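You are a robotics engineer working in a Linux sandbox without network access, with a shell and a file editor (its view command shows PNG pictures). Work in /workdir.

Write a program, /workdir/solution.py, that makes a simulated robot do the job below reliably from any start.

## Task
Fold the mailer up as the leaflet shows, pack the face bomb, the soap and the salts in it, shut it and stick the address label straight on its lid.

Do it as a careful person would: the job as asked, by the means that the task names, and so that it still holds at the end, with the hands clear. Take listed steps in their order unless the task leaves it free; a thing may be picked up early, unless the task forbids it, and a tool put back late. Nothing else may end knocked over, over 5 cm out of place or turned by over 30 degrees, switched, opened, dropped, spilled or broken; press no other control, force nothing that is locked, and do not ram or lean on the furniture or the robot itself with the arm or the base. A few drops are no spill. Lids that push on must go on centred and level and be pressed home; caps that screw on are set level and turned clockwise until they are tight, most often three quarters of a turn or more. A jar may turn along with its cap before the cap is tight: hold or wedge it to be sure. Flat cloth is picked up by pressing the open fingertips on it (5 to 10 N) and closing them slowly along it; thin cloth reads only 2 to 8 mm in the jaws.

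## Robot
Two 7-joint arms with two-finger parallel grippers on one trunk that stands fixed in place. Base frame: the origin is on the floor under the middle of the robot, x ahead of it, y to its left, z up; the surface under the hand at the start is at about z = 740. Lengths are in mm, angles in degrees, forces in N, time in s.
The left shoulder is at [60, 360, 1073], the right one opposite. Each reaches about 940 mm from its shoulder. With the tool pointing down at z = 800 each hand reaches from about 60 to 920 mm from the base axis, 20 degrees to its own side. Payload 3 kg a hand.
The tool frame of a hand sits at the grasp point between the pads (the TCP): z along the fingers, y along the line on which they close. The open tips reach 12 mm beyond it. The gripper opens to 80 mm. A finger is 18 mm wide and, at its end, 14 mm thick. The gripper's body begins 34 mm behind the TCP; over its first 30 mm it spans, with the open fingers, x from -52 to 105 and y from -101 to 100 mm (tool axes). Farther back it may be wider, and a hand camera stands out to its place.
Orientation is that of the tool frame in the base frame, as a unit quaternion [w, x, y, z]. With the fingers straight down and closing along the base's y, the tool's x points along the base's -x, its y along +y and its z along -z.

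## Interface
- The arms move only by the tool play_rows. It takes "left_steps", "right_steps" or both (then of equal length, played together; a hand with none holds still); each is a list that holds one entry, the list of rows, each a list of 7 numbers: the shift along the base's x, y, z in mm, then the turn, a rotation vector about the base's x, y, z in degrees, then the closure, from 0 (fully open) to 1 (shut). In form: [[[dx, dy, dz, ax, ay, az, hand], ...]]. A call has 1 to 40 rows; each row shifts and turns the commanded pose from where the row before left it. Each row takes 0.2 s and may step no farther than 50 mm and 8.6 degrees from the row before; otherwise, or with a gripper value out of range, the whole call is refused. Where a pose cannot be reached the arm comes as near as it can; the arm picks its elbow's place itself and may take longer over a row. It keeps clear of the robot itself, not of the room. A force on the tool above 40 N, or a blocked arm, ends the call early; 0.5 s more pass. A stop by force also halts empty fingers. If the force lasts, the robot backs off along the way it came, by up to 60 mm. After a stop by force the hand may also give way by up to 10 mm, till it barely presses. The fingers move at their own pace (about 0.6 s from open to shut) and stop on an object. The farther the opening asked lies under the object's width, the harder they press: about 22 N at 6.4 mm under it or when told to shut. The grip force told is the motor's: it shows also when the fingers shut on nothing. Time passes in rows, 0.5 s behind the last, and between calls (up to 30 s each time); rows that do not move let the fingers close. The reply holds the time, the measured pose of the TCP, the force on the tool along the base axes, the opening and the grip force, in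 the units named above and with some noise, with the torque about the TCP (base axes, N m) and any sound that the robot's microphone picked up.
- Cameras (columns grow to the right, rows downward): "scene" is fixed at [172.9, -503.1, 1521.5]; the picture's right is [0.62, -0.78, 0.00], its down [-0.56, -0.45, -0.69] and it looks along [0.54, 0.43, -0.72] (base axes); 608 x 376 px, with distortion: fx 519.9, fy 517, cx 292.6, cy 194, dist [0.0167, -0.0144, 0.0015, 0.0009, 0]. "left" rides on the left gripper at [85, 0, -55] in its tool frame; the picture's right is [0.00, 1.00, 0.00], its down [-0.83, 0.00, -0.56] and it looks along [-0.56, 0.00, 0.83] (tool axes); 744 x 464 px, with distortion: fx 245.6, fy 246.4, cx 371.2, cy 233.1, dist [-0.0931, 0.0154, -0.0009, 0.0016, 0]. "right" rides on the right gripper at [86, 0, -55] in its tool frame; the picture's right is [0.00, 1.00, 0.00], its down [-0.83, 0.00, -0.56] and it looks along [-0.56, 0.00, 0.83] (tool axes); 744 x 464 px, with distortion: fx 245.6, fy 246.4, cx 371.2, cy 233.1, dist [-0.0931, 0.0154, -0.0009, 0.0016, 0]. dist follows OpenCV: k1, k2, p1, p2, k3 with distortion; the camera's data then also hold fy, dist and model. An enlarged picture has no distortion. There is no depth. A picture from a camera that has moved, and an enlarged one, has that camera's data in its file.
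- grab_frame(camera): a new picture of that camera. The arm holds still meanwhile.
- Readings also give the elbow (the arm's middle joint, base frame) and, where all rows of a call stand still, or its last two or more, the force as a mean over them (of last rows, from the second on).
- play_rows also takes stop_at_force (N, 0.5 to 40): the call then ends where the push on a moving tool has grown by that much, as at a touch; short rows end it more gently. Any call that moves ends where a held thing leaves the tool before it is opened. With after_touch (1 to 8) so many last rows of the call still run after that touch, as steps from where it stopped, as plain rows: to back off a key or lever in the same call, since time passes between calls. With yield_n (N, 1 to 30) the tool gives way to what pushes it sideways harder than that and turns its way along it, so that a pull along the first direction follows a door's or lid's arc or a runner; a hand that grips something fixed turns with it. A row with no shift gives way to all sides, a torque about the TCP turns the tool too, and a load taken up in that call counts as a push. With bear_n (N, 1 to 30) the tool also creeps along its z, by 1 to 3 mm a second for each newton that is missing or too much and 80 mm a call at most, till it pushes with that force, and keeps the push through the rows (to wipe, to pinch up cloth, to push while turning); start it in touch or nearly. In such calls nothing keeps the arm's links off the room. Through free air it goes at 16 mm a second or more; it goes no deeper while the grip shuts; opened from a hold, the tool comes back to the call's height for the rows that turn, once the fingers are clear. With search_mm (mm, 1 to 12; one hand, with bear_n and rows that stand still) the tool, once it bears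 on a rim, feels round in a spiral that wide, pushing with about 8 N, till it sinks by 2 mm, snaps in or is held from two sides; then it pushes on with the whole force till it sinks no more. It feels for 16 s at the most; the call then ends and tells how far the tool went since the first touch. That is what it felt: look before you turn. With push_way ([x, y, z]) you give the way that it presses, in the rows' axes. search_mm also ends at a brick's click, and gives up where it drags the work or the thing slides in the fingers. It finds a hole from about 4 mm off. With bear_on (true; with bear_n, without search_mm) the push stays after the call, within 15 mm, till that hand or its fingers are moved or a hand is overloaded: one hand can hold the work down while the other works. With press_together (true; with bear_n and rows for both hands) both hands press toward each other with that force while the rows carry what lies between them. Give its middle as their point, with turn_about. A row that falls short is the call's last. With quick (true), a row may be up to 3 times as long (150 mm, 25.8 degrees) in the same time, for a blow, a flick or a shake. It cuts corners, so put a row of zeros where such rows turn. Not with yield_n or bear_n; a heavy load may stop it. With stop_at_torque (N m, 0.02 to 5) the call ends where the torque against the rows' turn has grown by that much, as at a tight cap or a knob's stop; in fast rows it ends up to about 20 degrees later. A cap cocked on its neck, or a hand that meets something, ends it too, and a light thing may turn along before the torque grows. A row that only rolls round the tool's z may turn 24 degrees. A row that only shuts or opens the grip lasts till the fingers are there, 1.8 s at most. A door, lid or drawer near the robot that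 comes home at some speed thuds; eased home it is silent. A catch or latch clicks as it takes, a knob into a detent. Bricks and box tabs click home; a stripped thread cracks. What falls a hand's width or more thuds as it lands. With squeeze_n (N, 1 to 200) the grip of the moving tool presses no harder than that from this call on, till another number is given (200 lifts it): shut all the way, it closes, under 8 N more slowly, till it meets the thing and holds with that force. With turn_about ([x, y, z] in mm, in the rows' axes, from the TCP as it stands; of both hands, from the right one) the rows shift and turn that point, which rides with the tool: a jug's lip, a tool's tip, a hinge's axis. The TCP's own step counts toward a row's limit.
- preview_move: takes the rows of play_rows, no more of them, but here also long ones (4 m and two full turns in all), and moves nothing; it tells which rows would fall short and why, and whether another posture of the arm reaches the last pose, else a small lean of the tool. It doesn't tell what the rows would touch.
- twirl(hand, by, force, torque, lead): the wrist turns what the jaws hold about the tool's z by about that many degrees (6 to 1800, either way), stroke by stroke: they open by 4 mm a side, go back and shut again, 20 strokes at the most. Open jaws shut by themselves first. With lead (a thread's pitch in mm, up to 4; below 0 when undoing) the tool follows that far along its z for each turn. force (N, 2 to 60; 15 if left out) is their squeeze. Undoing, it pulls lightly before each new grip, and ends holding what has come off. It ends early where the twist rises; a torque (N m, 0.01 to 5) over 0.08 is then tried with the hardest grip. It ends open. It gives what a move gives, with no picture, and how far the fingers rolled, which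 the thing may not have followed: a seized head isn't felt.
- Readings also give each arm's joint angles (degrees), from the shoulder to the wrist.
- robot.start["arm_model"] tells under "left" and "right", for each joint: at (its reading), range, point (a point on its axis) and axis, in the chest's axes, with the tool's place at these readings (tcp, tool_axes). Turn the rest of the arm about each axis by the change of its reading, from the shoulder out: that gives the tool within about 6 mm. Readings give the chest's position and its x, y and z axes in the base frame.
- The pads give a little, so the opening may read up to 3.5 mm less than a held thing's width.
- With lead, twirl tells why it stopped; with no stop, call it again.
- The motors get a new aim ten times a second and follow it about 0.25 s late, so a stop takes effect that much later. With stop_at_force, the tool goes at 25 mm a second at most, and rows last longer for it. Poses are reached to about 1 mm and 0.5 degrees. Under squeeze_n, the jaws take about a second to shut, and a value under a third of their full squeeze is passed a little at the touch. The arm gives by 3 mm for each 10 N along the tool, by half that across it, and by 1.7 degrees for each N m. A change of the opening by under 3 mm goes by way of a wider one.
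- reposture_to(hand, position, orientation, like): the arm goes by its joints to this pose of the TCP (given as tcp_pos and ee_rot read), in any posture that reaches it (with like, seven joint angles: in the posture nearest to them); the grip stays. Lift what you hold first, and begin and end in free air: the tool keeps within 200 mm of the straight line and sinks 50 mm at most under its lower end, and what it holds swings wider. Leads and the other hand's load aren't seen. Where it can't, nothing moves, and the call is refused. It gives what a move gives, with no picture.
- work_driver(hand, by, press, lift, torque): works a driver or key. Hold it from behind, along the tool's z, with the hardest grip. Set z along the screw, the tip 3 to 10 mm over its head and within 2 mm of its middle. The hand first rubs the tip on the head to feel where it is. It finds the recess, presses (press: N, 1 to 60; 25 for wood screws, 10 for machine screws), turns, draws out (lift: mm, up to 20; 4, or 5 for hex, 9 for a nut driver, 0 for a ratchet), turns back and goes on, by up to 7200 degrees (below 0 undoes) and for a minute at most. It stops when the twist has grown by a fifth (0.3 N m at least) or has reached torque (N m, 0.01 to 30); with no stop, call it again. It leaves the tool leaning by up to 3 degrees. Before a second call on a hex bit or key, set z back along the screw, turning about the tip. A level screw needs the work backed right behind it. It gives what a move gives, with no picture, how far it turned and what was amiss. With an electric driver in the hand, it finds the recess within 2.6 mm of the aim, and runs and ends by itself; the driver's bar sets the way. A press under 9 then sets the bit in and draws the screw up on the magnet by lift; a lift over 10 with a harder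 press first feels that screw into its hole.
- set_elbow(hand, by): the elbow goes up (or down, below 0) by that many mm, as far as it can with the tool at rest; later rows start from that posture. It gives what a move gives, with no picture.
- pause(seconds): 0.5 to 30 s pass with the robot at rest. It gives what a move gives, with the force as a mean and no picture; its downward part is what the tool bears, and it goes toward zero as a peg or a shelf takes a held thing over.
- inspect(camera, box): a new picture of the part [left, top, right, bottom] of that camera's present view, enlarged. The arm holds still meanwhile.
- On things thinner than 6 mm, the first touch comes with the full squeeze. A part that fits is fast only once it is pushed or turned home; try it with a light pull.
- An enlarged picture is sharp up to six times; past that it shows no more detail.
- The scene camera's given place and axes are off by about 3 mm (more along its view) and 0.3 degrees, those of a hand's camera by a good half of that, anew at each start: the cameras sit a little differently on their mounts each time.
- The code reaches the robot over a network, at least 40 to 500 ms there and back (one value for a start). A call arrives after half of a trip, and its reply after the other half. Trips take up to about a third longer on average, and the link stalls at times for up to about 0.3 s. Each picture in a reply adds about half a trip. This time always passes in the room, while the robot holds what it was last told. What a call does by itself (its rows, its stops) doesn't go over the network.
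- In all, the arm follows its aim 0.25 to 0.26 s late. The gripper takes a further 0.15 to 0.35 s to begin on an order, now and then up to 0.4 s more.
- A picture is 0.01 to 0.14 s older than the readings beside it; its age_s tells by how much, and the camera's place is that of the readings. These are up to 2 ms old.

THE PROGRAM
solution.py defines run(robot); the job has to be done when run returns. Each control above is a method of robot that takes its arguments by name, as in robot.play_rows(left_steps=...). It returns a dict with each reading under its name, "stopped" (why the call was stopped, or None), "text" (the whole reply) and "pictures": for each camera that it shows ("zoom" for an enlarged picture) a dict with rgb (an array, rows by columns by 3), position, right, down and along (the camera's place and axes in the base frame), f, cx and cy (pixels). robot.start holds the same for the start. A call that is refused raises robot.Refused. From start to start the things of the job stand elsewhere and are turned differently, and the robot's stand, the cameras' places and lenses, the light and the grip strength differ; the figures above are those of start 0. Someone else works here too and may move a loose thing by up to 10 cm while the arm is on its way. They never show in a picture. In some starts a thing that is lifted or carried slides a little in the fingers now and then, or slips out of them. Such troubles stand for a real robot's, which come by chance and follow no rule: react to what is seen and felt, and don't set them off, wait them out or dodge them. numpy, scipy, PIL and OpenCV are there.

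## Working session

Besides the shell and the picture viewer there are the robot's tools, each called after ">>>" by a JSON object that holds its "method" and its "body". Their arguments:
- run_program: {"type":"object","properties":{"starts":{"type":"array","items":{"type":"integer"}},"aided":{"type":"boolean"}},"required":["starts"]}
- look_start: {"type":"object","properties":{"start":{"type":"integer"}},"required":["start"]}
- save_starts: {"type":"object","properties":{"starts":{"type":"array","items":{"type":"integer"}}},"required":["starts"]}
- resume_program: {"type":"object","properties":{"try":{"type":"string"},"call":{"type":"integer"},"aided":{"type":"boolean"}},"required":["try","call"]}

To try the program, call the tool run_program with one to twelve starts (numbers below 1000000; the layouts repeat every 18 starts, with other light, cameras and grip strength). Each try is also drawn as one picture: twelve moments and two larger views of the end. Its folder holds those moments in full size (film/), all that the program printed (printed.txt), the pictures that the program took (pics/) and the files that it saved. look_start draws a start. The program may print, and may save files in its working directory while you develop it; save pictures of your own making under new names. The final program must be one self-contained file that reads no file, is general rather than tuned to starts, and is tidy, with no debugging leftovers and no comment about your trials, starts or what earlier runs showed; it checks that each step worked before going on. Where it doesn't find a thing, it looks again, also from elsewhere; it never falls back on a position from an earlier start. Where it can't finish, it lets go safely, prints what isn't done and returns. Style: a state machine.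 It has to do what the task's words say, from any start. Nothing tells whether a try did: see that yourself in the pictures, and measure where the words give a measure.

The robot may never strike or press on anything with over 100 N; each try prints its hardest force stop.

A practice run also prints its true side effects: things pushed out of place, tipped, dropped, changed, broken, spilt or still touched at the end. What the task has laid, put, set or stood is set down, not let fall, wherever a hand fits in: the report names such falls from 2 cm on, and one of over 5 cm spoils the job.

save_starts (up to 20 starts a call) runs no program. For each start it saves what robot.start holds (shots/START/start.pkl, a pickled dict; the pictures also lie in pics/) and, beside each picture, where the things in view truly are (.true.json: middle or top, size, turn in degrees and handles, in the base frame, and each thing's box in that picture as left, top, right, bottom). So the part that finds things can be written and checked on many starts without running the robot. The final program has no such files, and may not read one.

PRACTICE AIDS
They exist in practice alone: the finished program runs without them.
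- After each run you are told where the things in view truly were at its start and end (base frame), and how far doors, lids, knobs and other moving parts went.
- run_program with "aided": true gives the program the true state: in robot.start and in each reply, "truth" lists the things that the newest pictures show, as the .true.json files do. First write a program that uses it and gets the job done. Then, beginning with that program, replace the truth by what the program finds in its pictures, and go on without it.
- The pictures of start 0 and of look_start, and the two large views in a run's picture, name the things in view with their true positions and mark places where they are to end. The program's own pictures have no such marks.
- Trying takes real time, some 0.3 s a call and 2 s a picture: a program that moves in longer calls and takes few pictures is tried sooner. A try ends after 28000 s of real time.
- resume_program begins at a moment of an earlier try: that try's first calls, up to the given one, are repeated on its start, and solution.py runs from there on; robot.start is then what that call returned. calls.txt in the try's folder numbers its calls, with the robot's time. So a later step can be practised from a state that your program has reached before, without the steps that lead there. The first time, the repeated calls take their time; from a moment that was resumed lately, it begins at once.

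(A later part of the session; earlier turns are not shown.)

View /workdir/pics/scenes0.png

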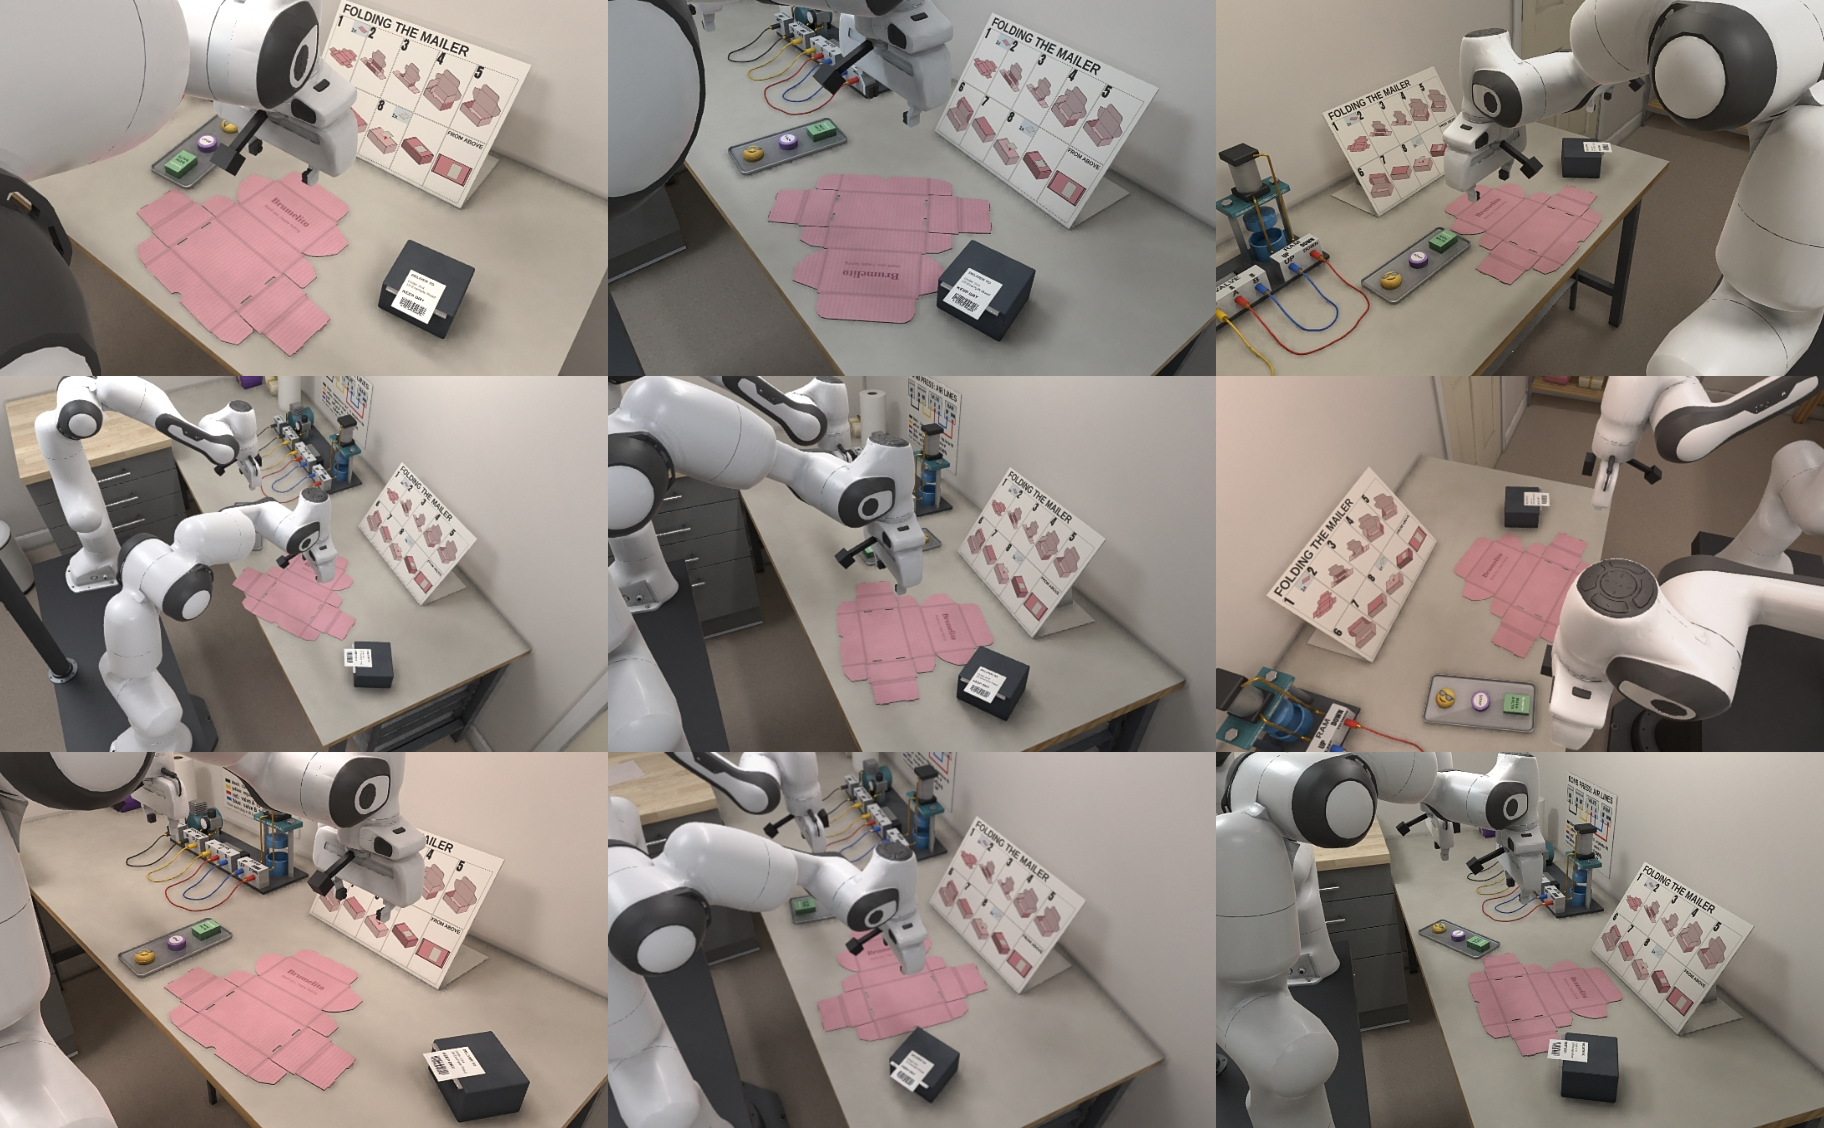

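View /workdir/pics/scenes1.png

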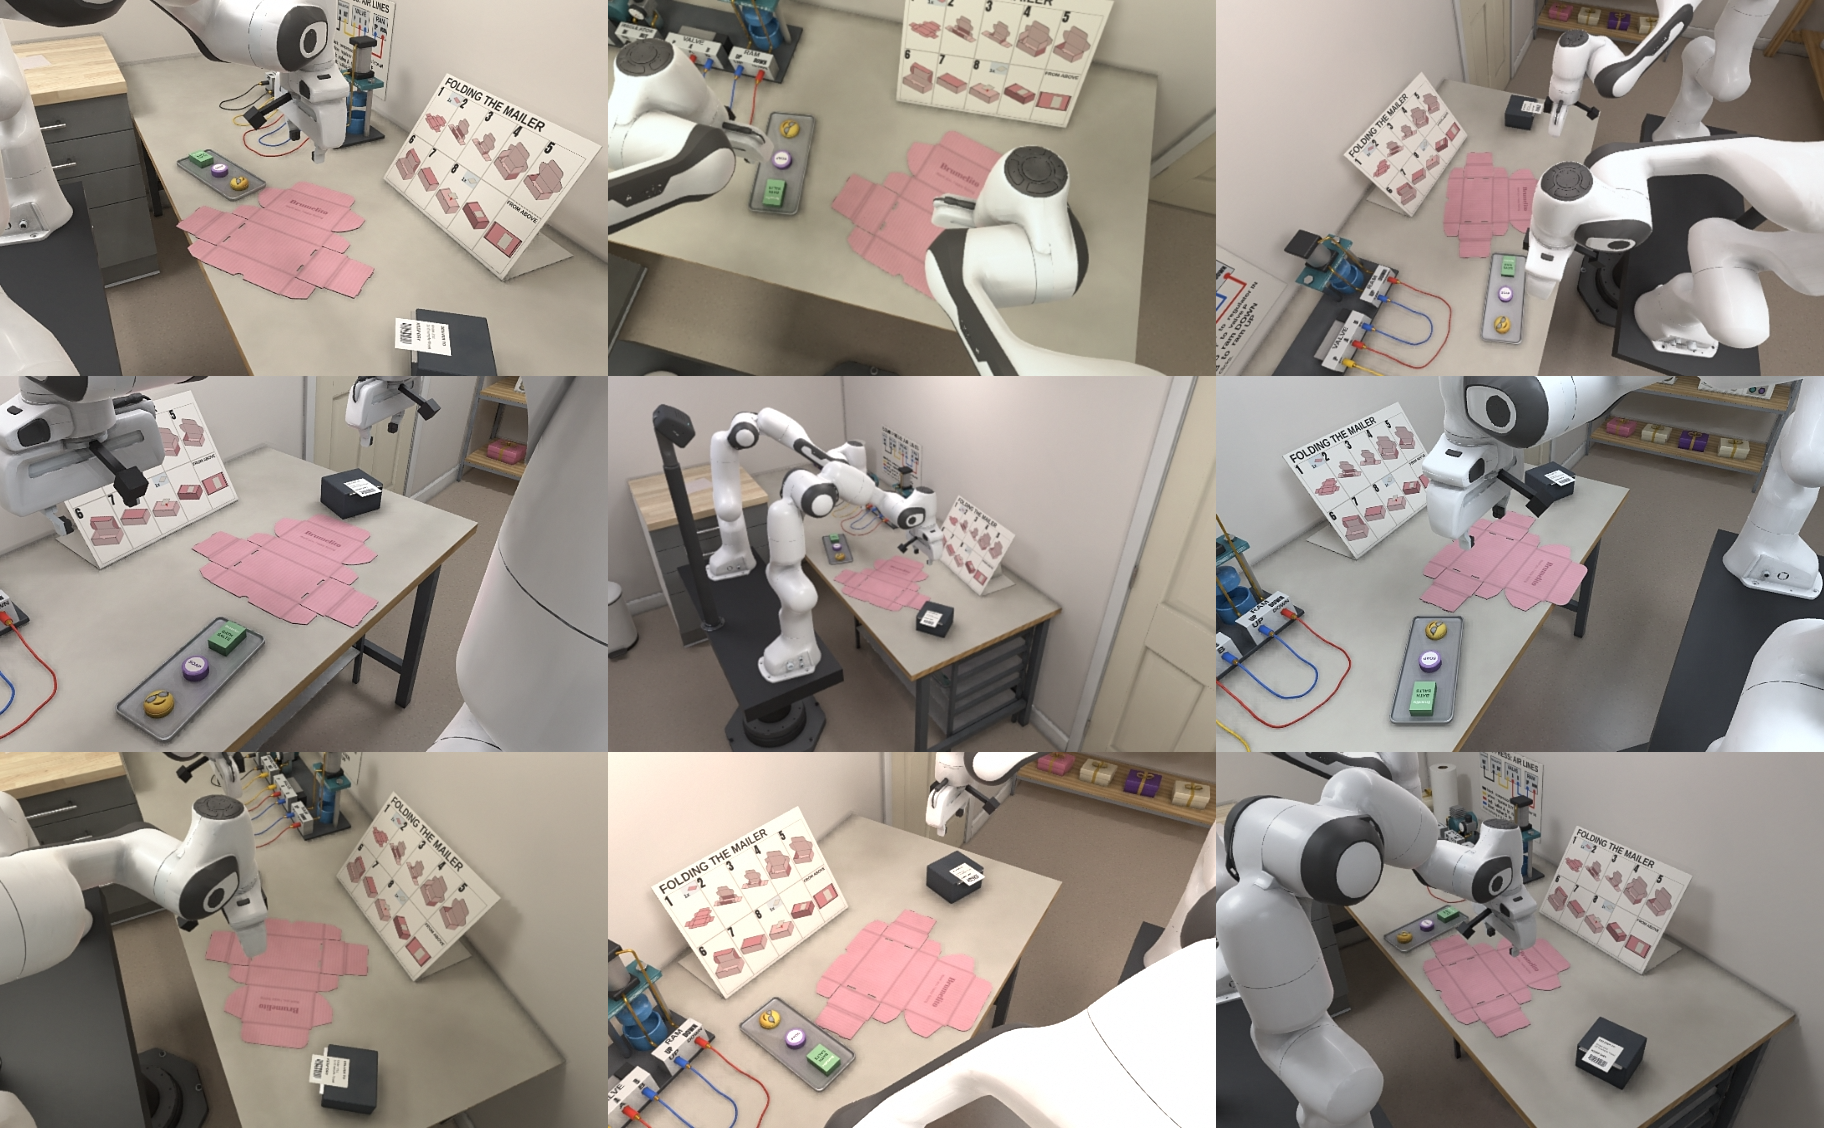

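```bash
cd /workdir && cat > solution.py <<'E'
import numpy as np, json
from PIL import Image
def run(robot):
    print(json.dumps(robot.start.get('truth'))[:300])
    def z(n,cam,box):
        r=robot.inspect(camera=cam,box=box)
        p=r['pictures']['zoom']
        print(n,{k:v for k,v in p.items() if k!='rgb'},p['rgb'].shape)
        Image.fromarray(p['rgb']).save(n+'.png')
    z('l_all','scene',[320,0,560,235])
    z('l_12','scene',[355,25,435,100])
    z('l_34','scene',[410,45,490,135])
    z('l_45','scene',[440,65,530,155])
    z('l_67','scene',[330,80,400,155])
    z('l_89','scene',[380,110,490,215])
    z('feeder','scene',[315,230,440,350])
    z('tray','scene',[115,110,245,185])
    z('mailer','scene',[150,160,400,335])
E
```

```text
(no output)
```

>>> {"method": "run_program", "body": {"starts": [1], "aided": true}}

```text
start 1: the program ran to its end; ended at 4 s after 9 calls; force stops 0; side effects: none; picture: runs/003_start1/film.png
truly, at the start (base frame, mm): mailer middle [658.0, 89.0, 741.0], turned 139.0 degrees; face bomb middle [532.0, 411.0, 756.0], turned -154.0 degrees; mailer inside top [655.0, 86.0, 743.0], turned 139.0 degrees; soap middle [617.0, 403.0, 754.0], turned -96.0 degrees; salts middle [701.0, 394.0, 755.0], turned -96.0 degrees; address label middle [618.0, -216.0, 815.0], turned -73.0 degrees; mailer lid middle [549.0, -34.0, 741.0], turned to -0.0 degrees (shut 90.0, open 0.0); mailer back wall middle [603.0, 27.0, 741.0], turned to -0.0 degrees (shut 90.0, open 0.0); mailer left lid wing middle [630.0, -106.0, 741.0], turned to 0.0 degrees (shut 90.0, open 0.0); label feeder middle [659.0, -203.0, 777.0], turned -73.0 degrees; order pan middle [617.0, 403.0, 745.0], turned -96.0 degrees; mailer left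 back ear middle [693.0, -50.0, 741.0], turned to 0.0 degrees (shut 90.0, open 0.0); mailer tuck flap middle [498.0, -92.0, 741.0], turned to -0.0 degrees (shut 90.0, open 0.0); mailer right lid wing middle [468.0, 37.0, 741.0], turned to 0.0 degrees (shut 90.0, open 0.0); mailer right back ear middle [515.0, 107.0, 741.0], turned to 0.0 degrees (shut 90.0, open 0.0); mailer left outer wall middle [754.0, 5.0, 741.0], turned to -0.0 degrees (shut 90.0, open 0.0)
truly, at the end (base frame, mm): mailer middle [658.0, 89.0, 741.0], turned 139.0 degrees; face bomb middle [532.0, 411.0, 756.0], turned -154.0 degrees; mailer inside top [655.0, 86.0, 743.0], turned 139.0 degrees; soap middle [617.0, 403.0, 754.0], turned -96.0 degrees; salts middle [701.0, 394.0, 755.0], turned -96.0 degrees; address label middle [618.0, -216.0, 815.0], turned -73.0 degrees; mailer lid middle [549.0, -34.0, 741.0], turned to -0.0 degrees (shut 90.0, open 0.0); mailer back wall middle [603.0, 27.0, 741.0], turned to -0.0 degrees (shut 90.0, open 0.0); mailer left lid wing middle [630.0, -106.0, 741.0], turned to 0.0 degrees (shut 90.0, open 0.0); label feeder middle [659.0, -203.0, 777.0], turned -73.0 degrees; order pan middle [617.0, 403.0, 745.0], turned -96.0 degrees; mailer left back ear middle [693.0, -50.0, 741.0], turned to 0.0 degrees (shut 90.0, open 0.0); mailer tuck flap middle [498.0, -92.0, 741.0], turned to -0.0 degrees (shut 90.0, open 0.0); mailer right lid wing middle [468.0, 37.0, 741.0], turned to 0.0 degrees (shut 90.0, open 0.0); mailer right back ear middle [515.0, 107.0, 741.0], turned to 0.0 degrees (shut 90.0, open 0.0); mailer left outer wall middle [754.0, 5.0, 741.0], turned to -0.0 degrees (shut 90.0, open 0.0)
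truly, parts that move: mailer lid turns from 90 (shut) to 0 (open) degrees: -0 at the start, -0 to -0 on the way, -0 at the end; mailer back wall turns from 90 (shut) to 0 (open) degrees: -0 at the start, -0 to -0 on the way, -0 at the end; mailer left lid wing turns from 90 (shut) to 0 (open) degrees: 0 at the start, 0 to 0 on the way, 0 at the end; mailer left back ear turns from 90 (shut) to 0 (open) degrees: 0 at the start, 0 to 0 on the way, 0 at the end; mailer tuck flap turns from 90 (shut) to 0 (open) degrees: -0 at the start, -0 to -0 on the way, -0 at the end; mailer right lid wing turns from 90 (shut) to 0 (open) degrees: 0 at the start, 0 to 0 on the way, 0 at the end; mailer right back ear turns from 90 (shut) to 0 (open) degrees: 0 at the start, 0 to 0 on the way, 0 at the end; mailer left outer wall turns from 90 (shut) to 0 (open) degrees: -0 at the start, -0 to -0 on the way, -0 at the end
 "tilt": 0, "foot_top_z": [740.0, 743.0]}, {"name": "face bomb", "centre": [532.0, 411.0, 756.0], "size": [46.0, 46.0, 23.0], "yaw": -154.0, "tilt": 0, "foot_top_z": [744.0, 767.0]}, {"name": "mailer inside
l_all {'position': array([ 221.3, -548.8, 1450.7]), 'right': array([ 0.7954, -0.6061,  0.    ]), 'down': array([-0.3962, -0.5199, -0.7568]), 'along': array([ 0.4587,  0.602 , -0.6536]), 'f': 831.3, 'cx': 101.3, 'cy': 311.7, 'age_s': 0.085} (378, 608, 3)
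l_12 {'position': array([ 221.3, -548.8, 1450.7]), 'right': array([ 0.7954, -0.6061,  0.    ]), 'down': array([-0.3962, -0.5199, -0.7568]), 'along': array([ 0.4587,  0.602 , -0.6536]), 'f': 2604.2, 'cx': -208.0, 'cy': 850.8, 'age_s': 0.104} (378, 608, 3)
l_34 {'position': array([ 221.3, -548.8, 1450.7]), 'right': array([ 0.7954, -0.6061,  0.    ]), 'down': array([-0.3962, -0.5199, -0.7568]), 'along': array([ 0.4587,  0.602 , -0.6536]), 'f': 2171.8, 'cx': -351.9, 'cy': 625.2, 'age_s': 0.066} (378, 608, 3)
l_45 {'position': array([ 221.3, -548.8, 1450.7]), 'right': array([ 0.7954, -0.6061,  0.    ]), 'down': array([-0.3962, -0.5199, -0.7568]), 'along': array([ 0.4587,  0.602 , -0.6536]), 'f': 2171.8, 'cx': -497.3, 'cy': 541.2, 'age_s': 0.104} (378, 608, 3)
l_67 {'position': array([ 221.3, -548.8, 1450.7]), 'right': array([ 0.7954, -0.6061,  0.    ]), 'down': array([-0.3962, -0.5199, -0.7568]), 'along': array([ 0.4587,  0.602 , -0.6536]), 'f': 2601.4, 'cx': -58.0, 'cy': 573.6, 'age_s': 0.066} (378, 608, 3)
l_89 {'position': array([ 221.3, -548.8, 1450.7]), 'right': array([ 0.7954, -0.6061,  0.    ]), 'down': array([-0.3962, -0.5199, -0.7568]), 'along': array([ 0.4587,  0.602 , -0.6536]), 'f': 1859.6, 'cx': -204.2, 'cy': 302.1, 'age_s': 0.105} (378, 608, 3)
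feeder {'position': array([ 221.3, -548.8, 1450.7]), 'right': array([ 0.7954, -0.6061,  0.    ]), 'down': array([-0.3962, -0.5199, -0.7568]), 'along': array([ 0.4587,  0.602 , -0.6536]), 'f': 1630.3, 'cx': 38.4, 'cy': -113.1, 'age_s': 0.077} (378, 608, 3)
tray {'position': array([ 221.3, -548.8, 1450.7]), 'right': array([ 0.7954, -0.6061,  0.    ]), 'down': array([-0.3962, -0.5199, -0.7568]), 'along': array([ 0.4587,  0.602 , -0.6536]), 'f': 2433.0, 'cx': 830.7, 'cy': 407.7, 'age_s': 0.059} (378, 608, 3)
mailer {'position': array([ 221.3, -548.8, 1450.7]), 'right': array([ 0.7954, -0.6061,  0.    ]), 'down': array([-0.3962, -0.5199, -0.7568]), 'along': array([ 0.4587,  0.602 , -0.6536]), 'f': 1117.4, 'cx': 341.8, 'cy': 73.6, 'age_s': 0.097} (378, 608, 3)
```

```bash
cd /workdir && ls -R runs/003_start1 | head -60; cat runs/003_start1/calls.txt; cat > /workdir/mont.py <<'E'
import sys,numpy as np
from PIL import Image
def mont(files,out,cols=3,scale=1.0):
    ims=[Image.open(f).convert('RGB') for f in files]
    w=max(i.width for i in ims);h=max(i.height for i in ims)
    rows=(len(ims)+cols-1)//cols
    M=Image.new('RGB',(w*min(cols,len(ims)),h*rows))
    for k,i in enumerate(ims): M.paste(i,((k%cols)*w,(k//cols)*h))
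    if scale!=1: M=M.resize((int(M.width*scale),int(M.height*scale)),Image.LANCZOS)
    M.save(out)
if __name__=='__main__':
    mont(sys.argv[4:],sys.argv[1],int(sys.argv[2]),float(sys.argv[3]))
E
cd runs/003_start1; python3 ../../mont.py /workdir/pics/m.png 3 1 l_all.png l_12.png l_34.png l_45.png l_67.png l_89.png feeder.png tray.png mailer.png
```

```text
runs/003_start1:
calls.txt
feeder.png
film
film.png
l_12.png
l_34.png
l_45.png
l_67.png
l_89.png
l_all.png
mailer.png
pics
printed.txt
solution.py
tray.png

runs/003_start1/film:
00_0s.png
01_0s.png
02_0s.png
03_0s.png
04_0s.png
05_0s.png
06_4s.png
07_4s.png
08_4s.png
09_4s.png
10_4s.png
11_4s.png

runs/003_start1/pics:
000_left.json
000_left.png
000_right.json
000_right.png
000_scene.json
000_scene.png
001_zoom.json
001_zoom.png
002_zoom.json
002_zoom.png
003_zoom.json
003_zoom.png
004_zoom.json
004_zoom.png
005_zoom.json
005_zoom.png
006_zoom.json
006_zoom.png
007_zoom.json
007_zoom.png
008_zoom.json
008_zoom.png
009_zoom.json
009_zoom.png
1 0.1 s inspect
2 0.6 s inspect
3 1.0 s inspect
4 1.4 s inspect
5 1.9 s inspect
6 2.3 s inspect
7 2.7 s inspect
8 3.2 s inspect
9 3.6 s inspect
```

View /workdir/pics/m.png

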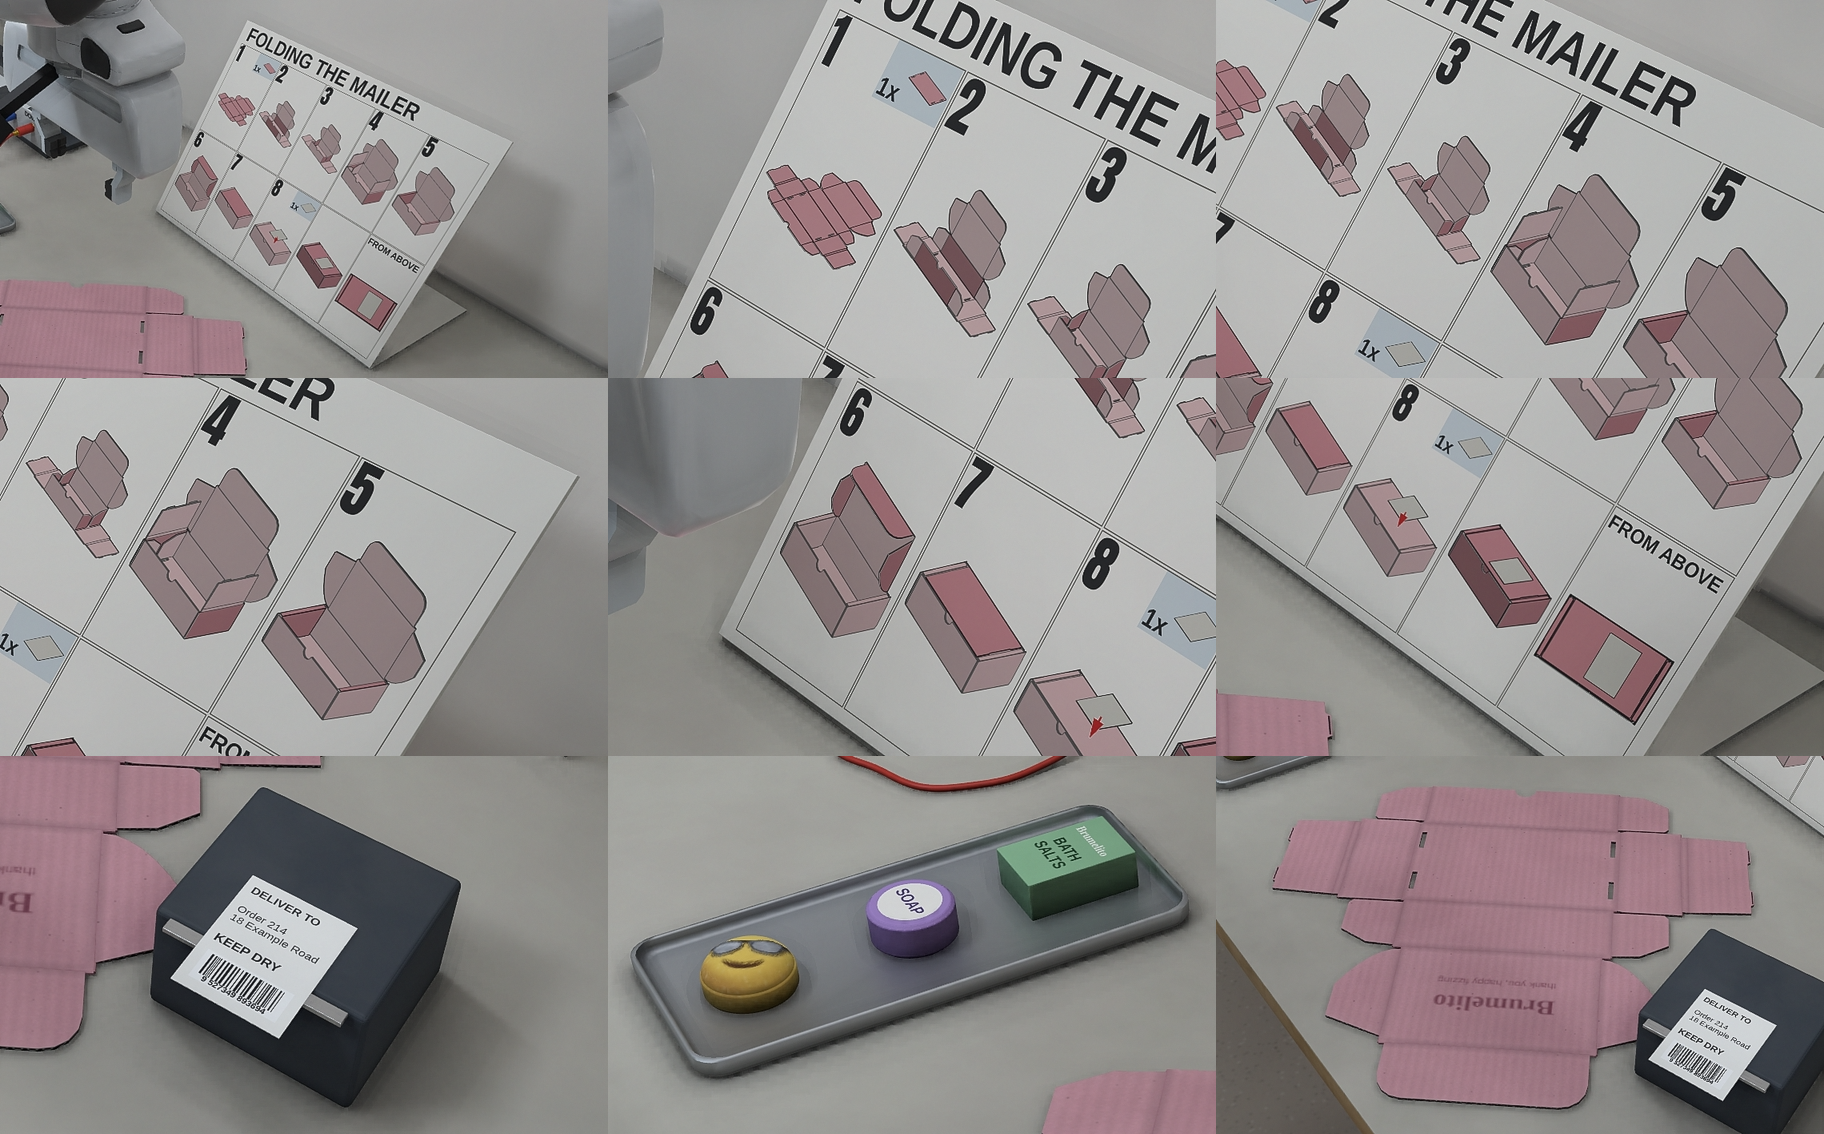

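```bash
cd /workdir && cat > /tmp/geo.py <<'E'
import json,collections
import numpy as np
A=collections.defaultdict(list)
for s in range(18):
    T={}
    for c in ['scene','left','right']:
        for t in json.load(open(f'shots/{s}/pics/000_{c}.true.json'))['things']:
            T[t['name']]=t
    m=T['mailer'];y=np.radians(m['yaw']);R=np.array([[np.cos(y),np.sin(y),0],[-np.sin(y),np.cos(y),0],[0,0,1]]);c=np.array(m['centre'])
    for n,t in T.items():
        if 'moves' in t and n.startswith('mailer'):
            h=t.get('handles',[t['centre']])[0]
            A[n].append(np.r_[(R@(t['centre']-c))[:2],(R@(t['pivot']-c))[:2],(R@(h-c))[:2],R@t['axis']])
np.set_printoptions(precision=1,suppress=True,linewidth=150)
for n in sorted(A): print(f'{n:28s}',len(A[n]),np.mean(A[n],0))
E
python3 /tmp/geo.py; python3 -c "import mujoco; print(mujoco.__version__)"; pip list 2>/dev/null; which gcc g++ cc
cat > solution.py <<'E'
import numpy as np, json, pickle
from PIL import Image
from scipy.spatial.transform import Rotation as Rot
def run(robot):
    S={}
    def z(n,cam,box):
        r=robot.inspect(camera=cam,box=box)
        p=r['pictures']['zoom']; S[n]=p
        Image.fromarray(p['rgb']).save(n+'.png')
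        return r
    p=np.array(robot.start['right_tcp_pos'])
    # camera straight down over the mailer
    tgt=np.array([700,-50,1000.])
    n=12
    d=(tgt-p)/n
    r=robot.play_rows(right_steps=[[[*d,0,34/n,0,0]]*n],left_steps=[[[0,12,0,0,0,0,1]]*n])
    print(r['text']); print(r.keys(), r['pictures'].keys())
    print(json.dumps(r['truth']))
    r=robot.grab_frame(camera='right'); S['full']=r['pictures']['right']; print(r['text'])
    k=0
    for y in (60,180,290):
        for x in (130,280,430):
            z(f'z{k}','right',[x,y,x+200,y+125]);k+=1
    z('fing','left',[300,280,450,380])
    pickle.dump(S,open('S.pkl','wb'))
E
```

```text
mailer back wall             15 [ 0.3 83.1  0.1 53.9  0.3 83.1  1.  -0.   0. ]
mailer front wall            9 [  0.  -82.6   0.  -53.9   0.  -82.6  -1.   -0.    0. ]
mailer left back ear         6 [-118.    81.9  -94.4   84.  -136.3   78.4    0.     1.     0. ]
mailer left front ear        7 [-118.6  -81.8  -94.6  -83.8 -136.8  -77.9   -0.     1.     0. ]
mailer left inner wall       7 [-191.4   -0.4 -162.8   -0.1 -212.1   -0.1   -0.     1.     0. ]
mailer left lid wing         7 [-107.5  165.3  -86.4  162.8 -127.4  176.2    0.     1.     0. ]
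mailer left outer wall       8 [-127.2   -0.2  -98.1   -0.1 -127.2   -0.2   -0.     1.     0. ]
mailer left wall top         6 [-159.5   -0.1 -156.1   -0.2 -159.5   -0.1   -0.     1.     0. ]
mailer lid                   8 [  0.3 164.4   0.3 111.9   0.3 164.4   1.   -0.    0. ]
mailer right back ear        14 [118.7  81.5  94.8  83.7 137.   77.5   0.   -1.    0. ]
mailer right front ear       12 [118.8 -81.6  95.2 -83.6 136.9 -77.8   0.   -1.    0. ]
mailer right inner wall      13 [191.7   0.1 163.1   0.  212.3   0.1   0.   -1.    0. ]
mailer right lid wing        13 [108.3 164.8  87.3 162.6 128.1 175.6  -0.   -1.    0. ]
mailer right outer wall      13 [127.6  -0.2  98.4   0.1 127.6  -0.2   0.   -1.    0. ]
mailer right wall top        13 [159.9   0.2 156.3   0.  159.9   0.2   0.   -1.    0. ]
mailer tuck flap             4 [  1.4 241.6   1.3 216.4   1.8 259.6   1.   -0.    0. ]
3.10.0which: no gcc in (/usr/local/sbin:/usr/local/bin:/usr/sbin:/usr/bin:/sbin:/bin)
which: no g++ in (/usr/local/sbin:/usr/local/bin:/usr/sbin:/usr/bin:/sbin:/bin)
which: no cc in (/usr/local/sbin:/usr/local/bin:/usr/sbin:/usr/bin:/sbin:/bin)
```

>>> {"method": "run_program", "body": {"starts": [0], "aided": true}}

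```text
start 0: the program ran to its end; ended at 7 s after 12 calls; force stops 0; side effects: none; picture: runs/004_start0/film.png
truly, at the start (base frame, mm): mailer middle [547.0, -43.0, 741.0], turned -97.0 degrees; face bomb middle [840.0, 215.0, 756.0], turned 36.0 degrees; mailer inside top [551.0, -43.0, 743.0], turned -97.0 degrees; soap middle [755.0, 209.0, 754.0], turned 94.0 degrees; salts middle [670.0, 203.0, 755.0], turned 94.0 degrees; address label middle [653.0, -374.0, 815.0], turned -83.0 degrees; mailer left inner wall middle [568.0, 147.0, 741.0], turned to 0.0 degrees (shut 90.0, open 0.0); mailer right outer wall middle [532.0, -170.0, 741.0], turned to -0.0 degrees (shut 90.0, open 0.0); mailer right wall top middle [529.0, -202.0, 741.0], turned to 0.0 degrees (shut 90.0, open 0.0); mailer right back ear middle [614.0, -170.0, 741.0], turned to 0.0 degrees (shut 90.0, open 0.0); mailer left front ear middle [479.0, 84.0, 741.0], turned to -0.0 degrees (shut 90.0, open 0.0); mailer right inner wall middle [525.0, -233.0, 741.0], turned to 0.0 degrees (shut 90.0, open 0.0); mailer left wall top middle [565.0, 116.0, 741.0], turned to 0.0 degrees (shut 90.0, open 0.0); mailer left outer wall middle [561.0, 84.0, 741.0], turned to -0.0 degrees (shut 90.0, open 0.0); mailer right front ear middle [452.0, -152.0, 741.0], turned to -0.0 degrees (shut 90.0, open 0.0); mailer right lid wing middle [698.0, -169.0, 741.0], turned to 0.0 degrees (shut 90.0, open 0.0)
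truly, at the end (base frame, mm): mailer middle [547.0, -43.0, 741.0], turned -97.0 degrees; face bomb middle [840.0, 215.0, 756.0], turned 36.0 degrees; mailer inside top [551.0, -43.0, 743.0], turned -97.0 degrees; soap middle [755.0, 209.0, 754.0], turned 94.0 degrees; salts middle [670.0, 203.0, 755.0], turned 94.0 degrees; address label middle [653.0, -374.0, 815.0], turned -83.0 degrees; mailer lid middle [710.0, -62.0, 741.0], turned to -0.0 degrees (shut 90.0, open 0.0); mailer back wall middle [629.0, -52.0, 741.0], turned to -0.0 degrees (shut 90.0, open 0.0); mailer right lid wing middle [698.0, -169.0, 741.0], turned to 0.0 degrees (shut 90.0, open 0.0); mailer tuck flap middle [787.0, -70.0, 741.0], turned to -0.0 degrees (shut 90.0, open 0.0); mailer left lid wing middle [723.0, 46.0, 741.0], turned to 0.0 degrees (shut 90.0, open 0.0); mailer right back ear middle [614.0, -170.0, 741.0], turned to 0.0 degrees (shut 90.0, open 0.0); mailer left back ear middle [641.0, 66.0, 741.0], turned to 0.0 degrees (shut 90.0, open 0.0); mailer right outer wall middle [532.0, -170.0, 741.0], turned to -0.0 degrees (shut 90.0, open 0.0); mailer left outer wall middle [561.0, 84.0, 741.0], turned to -0.0 degrees (shut 90.0, open 0.0); mailer right wall top middle [529.0, -202.0, 741.0], turned to 0.0 degrees (shut 90.0, open 0.0)
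truly, parts that move: mailer left inner wall turns from 90 (shut) to 0 (open) degrees: 0 at the start, 0 to 0 on the way, 0 at the end; mailer right outer wall turns from 90 (shut) to 0 (open) degrees: -0 at the start, -0 to -0 on the way, -0 at the end; mailer right wall top turns from 90 (shut) to 0 (open) degrees: 0 at the start, 0 to 0 on the way, 0 at the end; mailer right back ear turns from 90 (shut) to 0 (open) degrees: 0 at the start, 0 to 0 on the way, 0 at the end; mailer left front ear turns from 90 (shut) to 0 (open) degrees: -0 at the start, -0 to -0 on the way, -0 at the end; mailer right inner wall turns from 90 (shut) to 0 (open) degrees: 0 at the start, 0 to 0 on the way, 0 at the end; mailer left wall top turns from 90 (shut) to 0 (open) degrees: 0 at the start, 0 to 0 on the way, 0 at the end; mailer left outer wall turns from 90 (shut) to 0 (open) degrees: -0 at the start, -0 to -0 on the way, -0 at the end
ide", "top": [551.0, -43.0, 743.0], "size": [152.0, 81.0], "yaw": -97.0}, {"name": "soap", "centre": [755.0, 209.0, 754.0], "size": [44.0, 44.0, 20.0], "yaw": 94.0, "tilt": 0, "foot_top_z": [744.0, 764.0]}, {"name": "salts", "centre": [670.0, 203.0, 755.0], "size": [40.0, 60.0, 22.0], "yaw": 94.0, "tilt": 0, "foot_top_z": [744.0, 766.0]}, {"name": "address label", "centre": [653.0, -374.0, 815.0], "size": [60.0, 80.0, 0.0], "yaw": -83.0, "tilt": 0, "foot_top_z": [814.0, 816.0]}, {"name": "mailer lid", "centre": [710.0, -62.0, 741.0], "moves": "turns", "axis": [-0.11, -0.99, 0.0], "pivot": [658.0, -56.0, 741.0], "now": -0.0, "shut_open": [90.0, 0.0]}, {"name": "mailer back wall", "centre": [629.0, -52.0, 741.0], "moves": "turns", "axis": [-0.11, -0.99, 0.0], "pivot": [600.0, -49.0, 741.0], "now": -0.0, "shut_open": [90.0, 0.0]}, {"name": "mailer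 right lid wing", "centre": [698.0, -169.0, 741.0], "handles": [[707.0, -190.0, 741.0]], "moves": "turns", "axis": [-0.99, 0.11, 0.0], "pivot": [699.0, -148.0, 741.0], "now": 0.0, "shut_open": [90.0, 0.0]}, {"name": "mailer tuck flap", "centre": [787.0, -70.0, 741.0], "handles": [[805.0, -72.0, 741.0]], "moves": "turns", "axis": [-0.11, -0.99, 0.0], "pivot": [762.0, -68.0, 741.0], "now": -0.0, "shut_open": [90.0, 0.0]}, {"name": "mailer left lid wing", "centre": [723.0, 46.0, 741.0], "handles": [[736.0, 64.0, 741.0]], "moves": "turns", "axis": [0.99, -0.11, 0.0], "pivot": [718.0, 25.0, 741.0], "now": 0.0, "shut_open": [90.0, 0.0]}, {"name": "mailer right back ear", "centre": [614.0, -170.0, 741.0], "handles": [[608.0, -188.0, 741.0]], "moves": "turns", "axis": [-0.99, 0.11, 0.0], "pivot": [619.0, -147.0, 741.0], "now": 0.0, "shut_open": [90.0, 0.0]}, {"name": "mailer left back ear", "centre": [641.0, 66.0, 741.0], "handles": [[639.0, 84.0, 741.0]], "moves": "turns", "axis": [0.99, -0.11, 0.0], "pivot": [641.0, 42.0, 741.0], "now": 0.0, "shut_open": [90.0, 0.0]}, {"name": "mailer right outer wall", "centre": [532.0, -170.0, 741.0], "moves": "turns", "axis": [-0.99, 0.11, 0.0], "pivot": [536.0, -141.0, 741.0], "now": -0.0, "shut_open": [90.0, 0.0]}, {"name": "mailer left outer wall", "centre": [561.0, 84.0, 741.0], "moves": "turns", "axis": [0.99, -0.11, 0.0], "pivot": [558.0, 55.0, 741.0], "now": -0.0, "shut_open": [90.0, 0.0]}, {"name": "mailer right wall top", "centre": [529.0, -202.0, 741.0], "moves": "turns", "axis": [-0.99, 0.11, 0.0], "pivot": [529.0, -198.0, 741.0], "now": 0.0, "shut_open": [90.0, 0.0]}]
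taken
```

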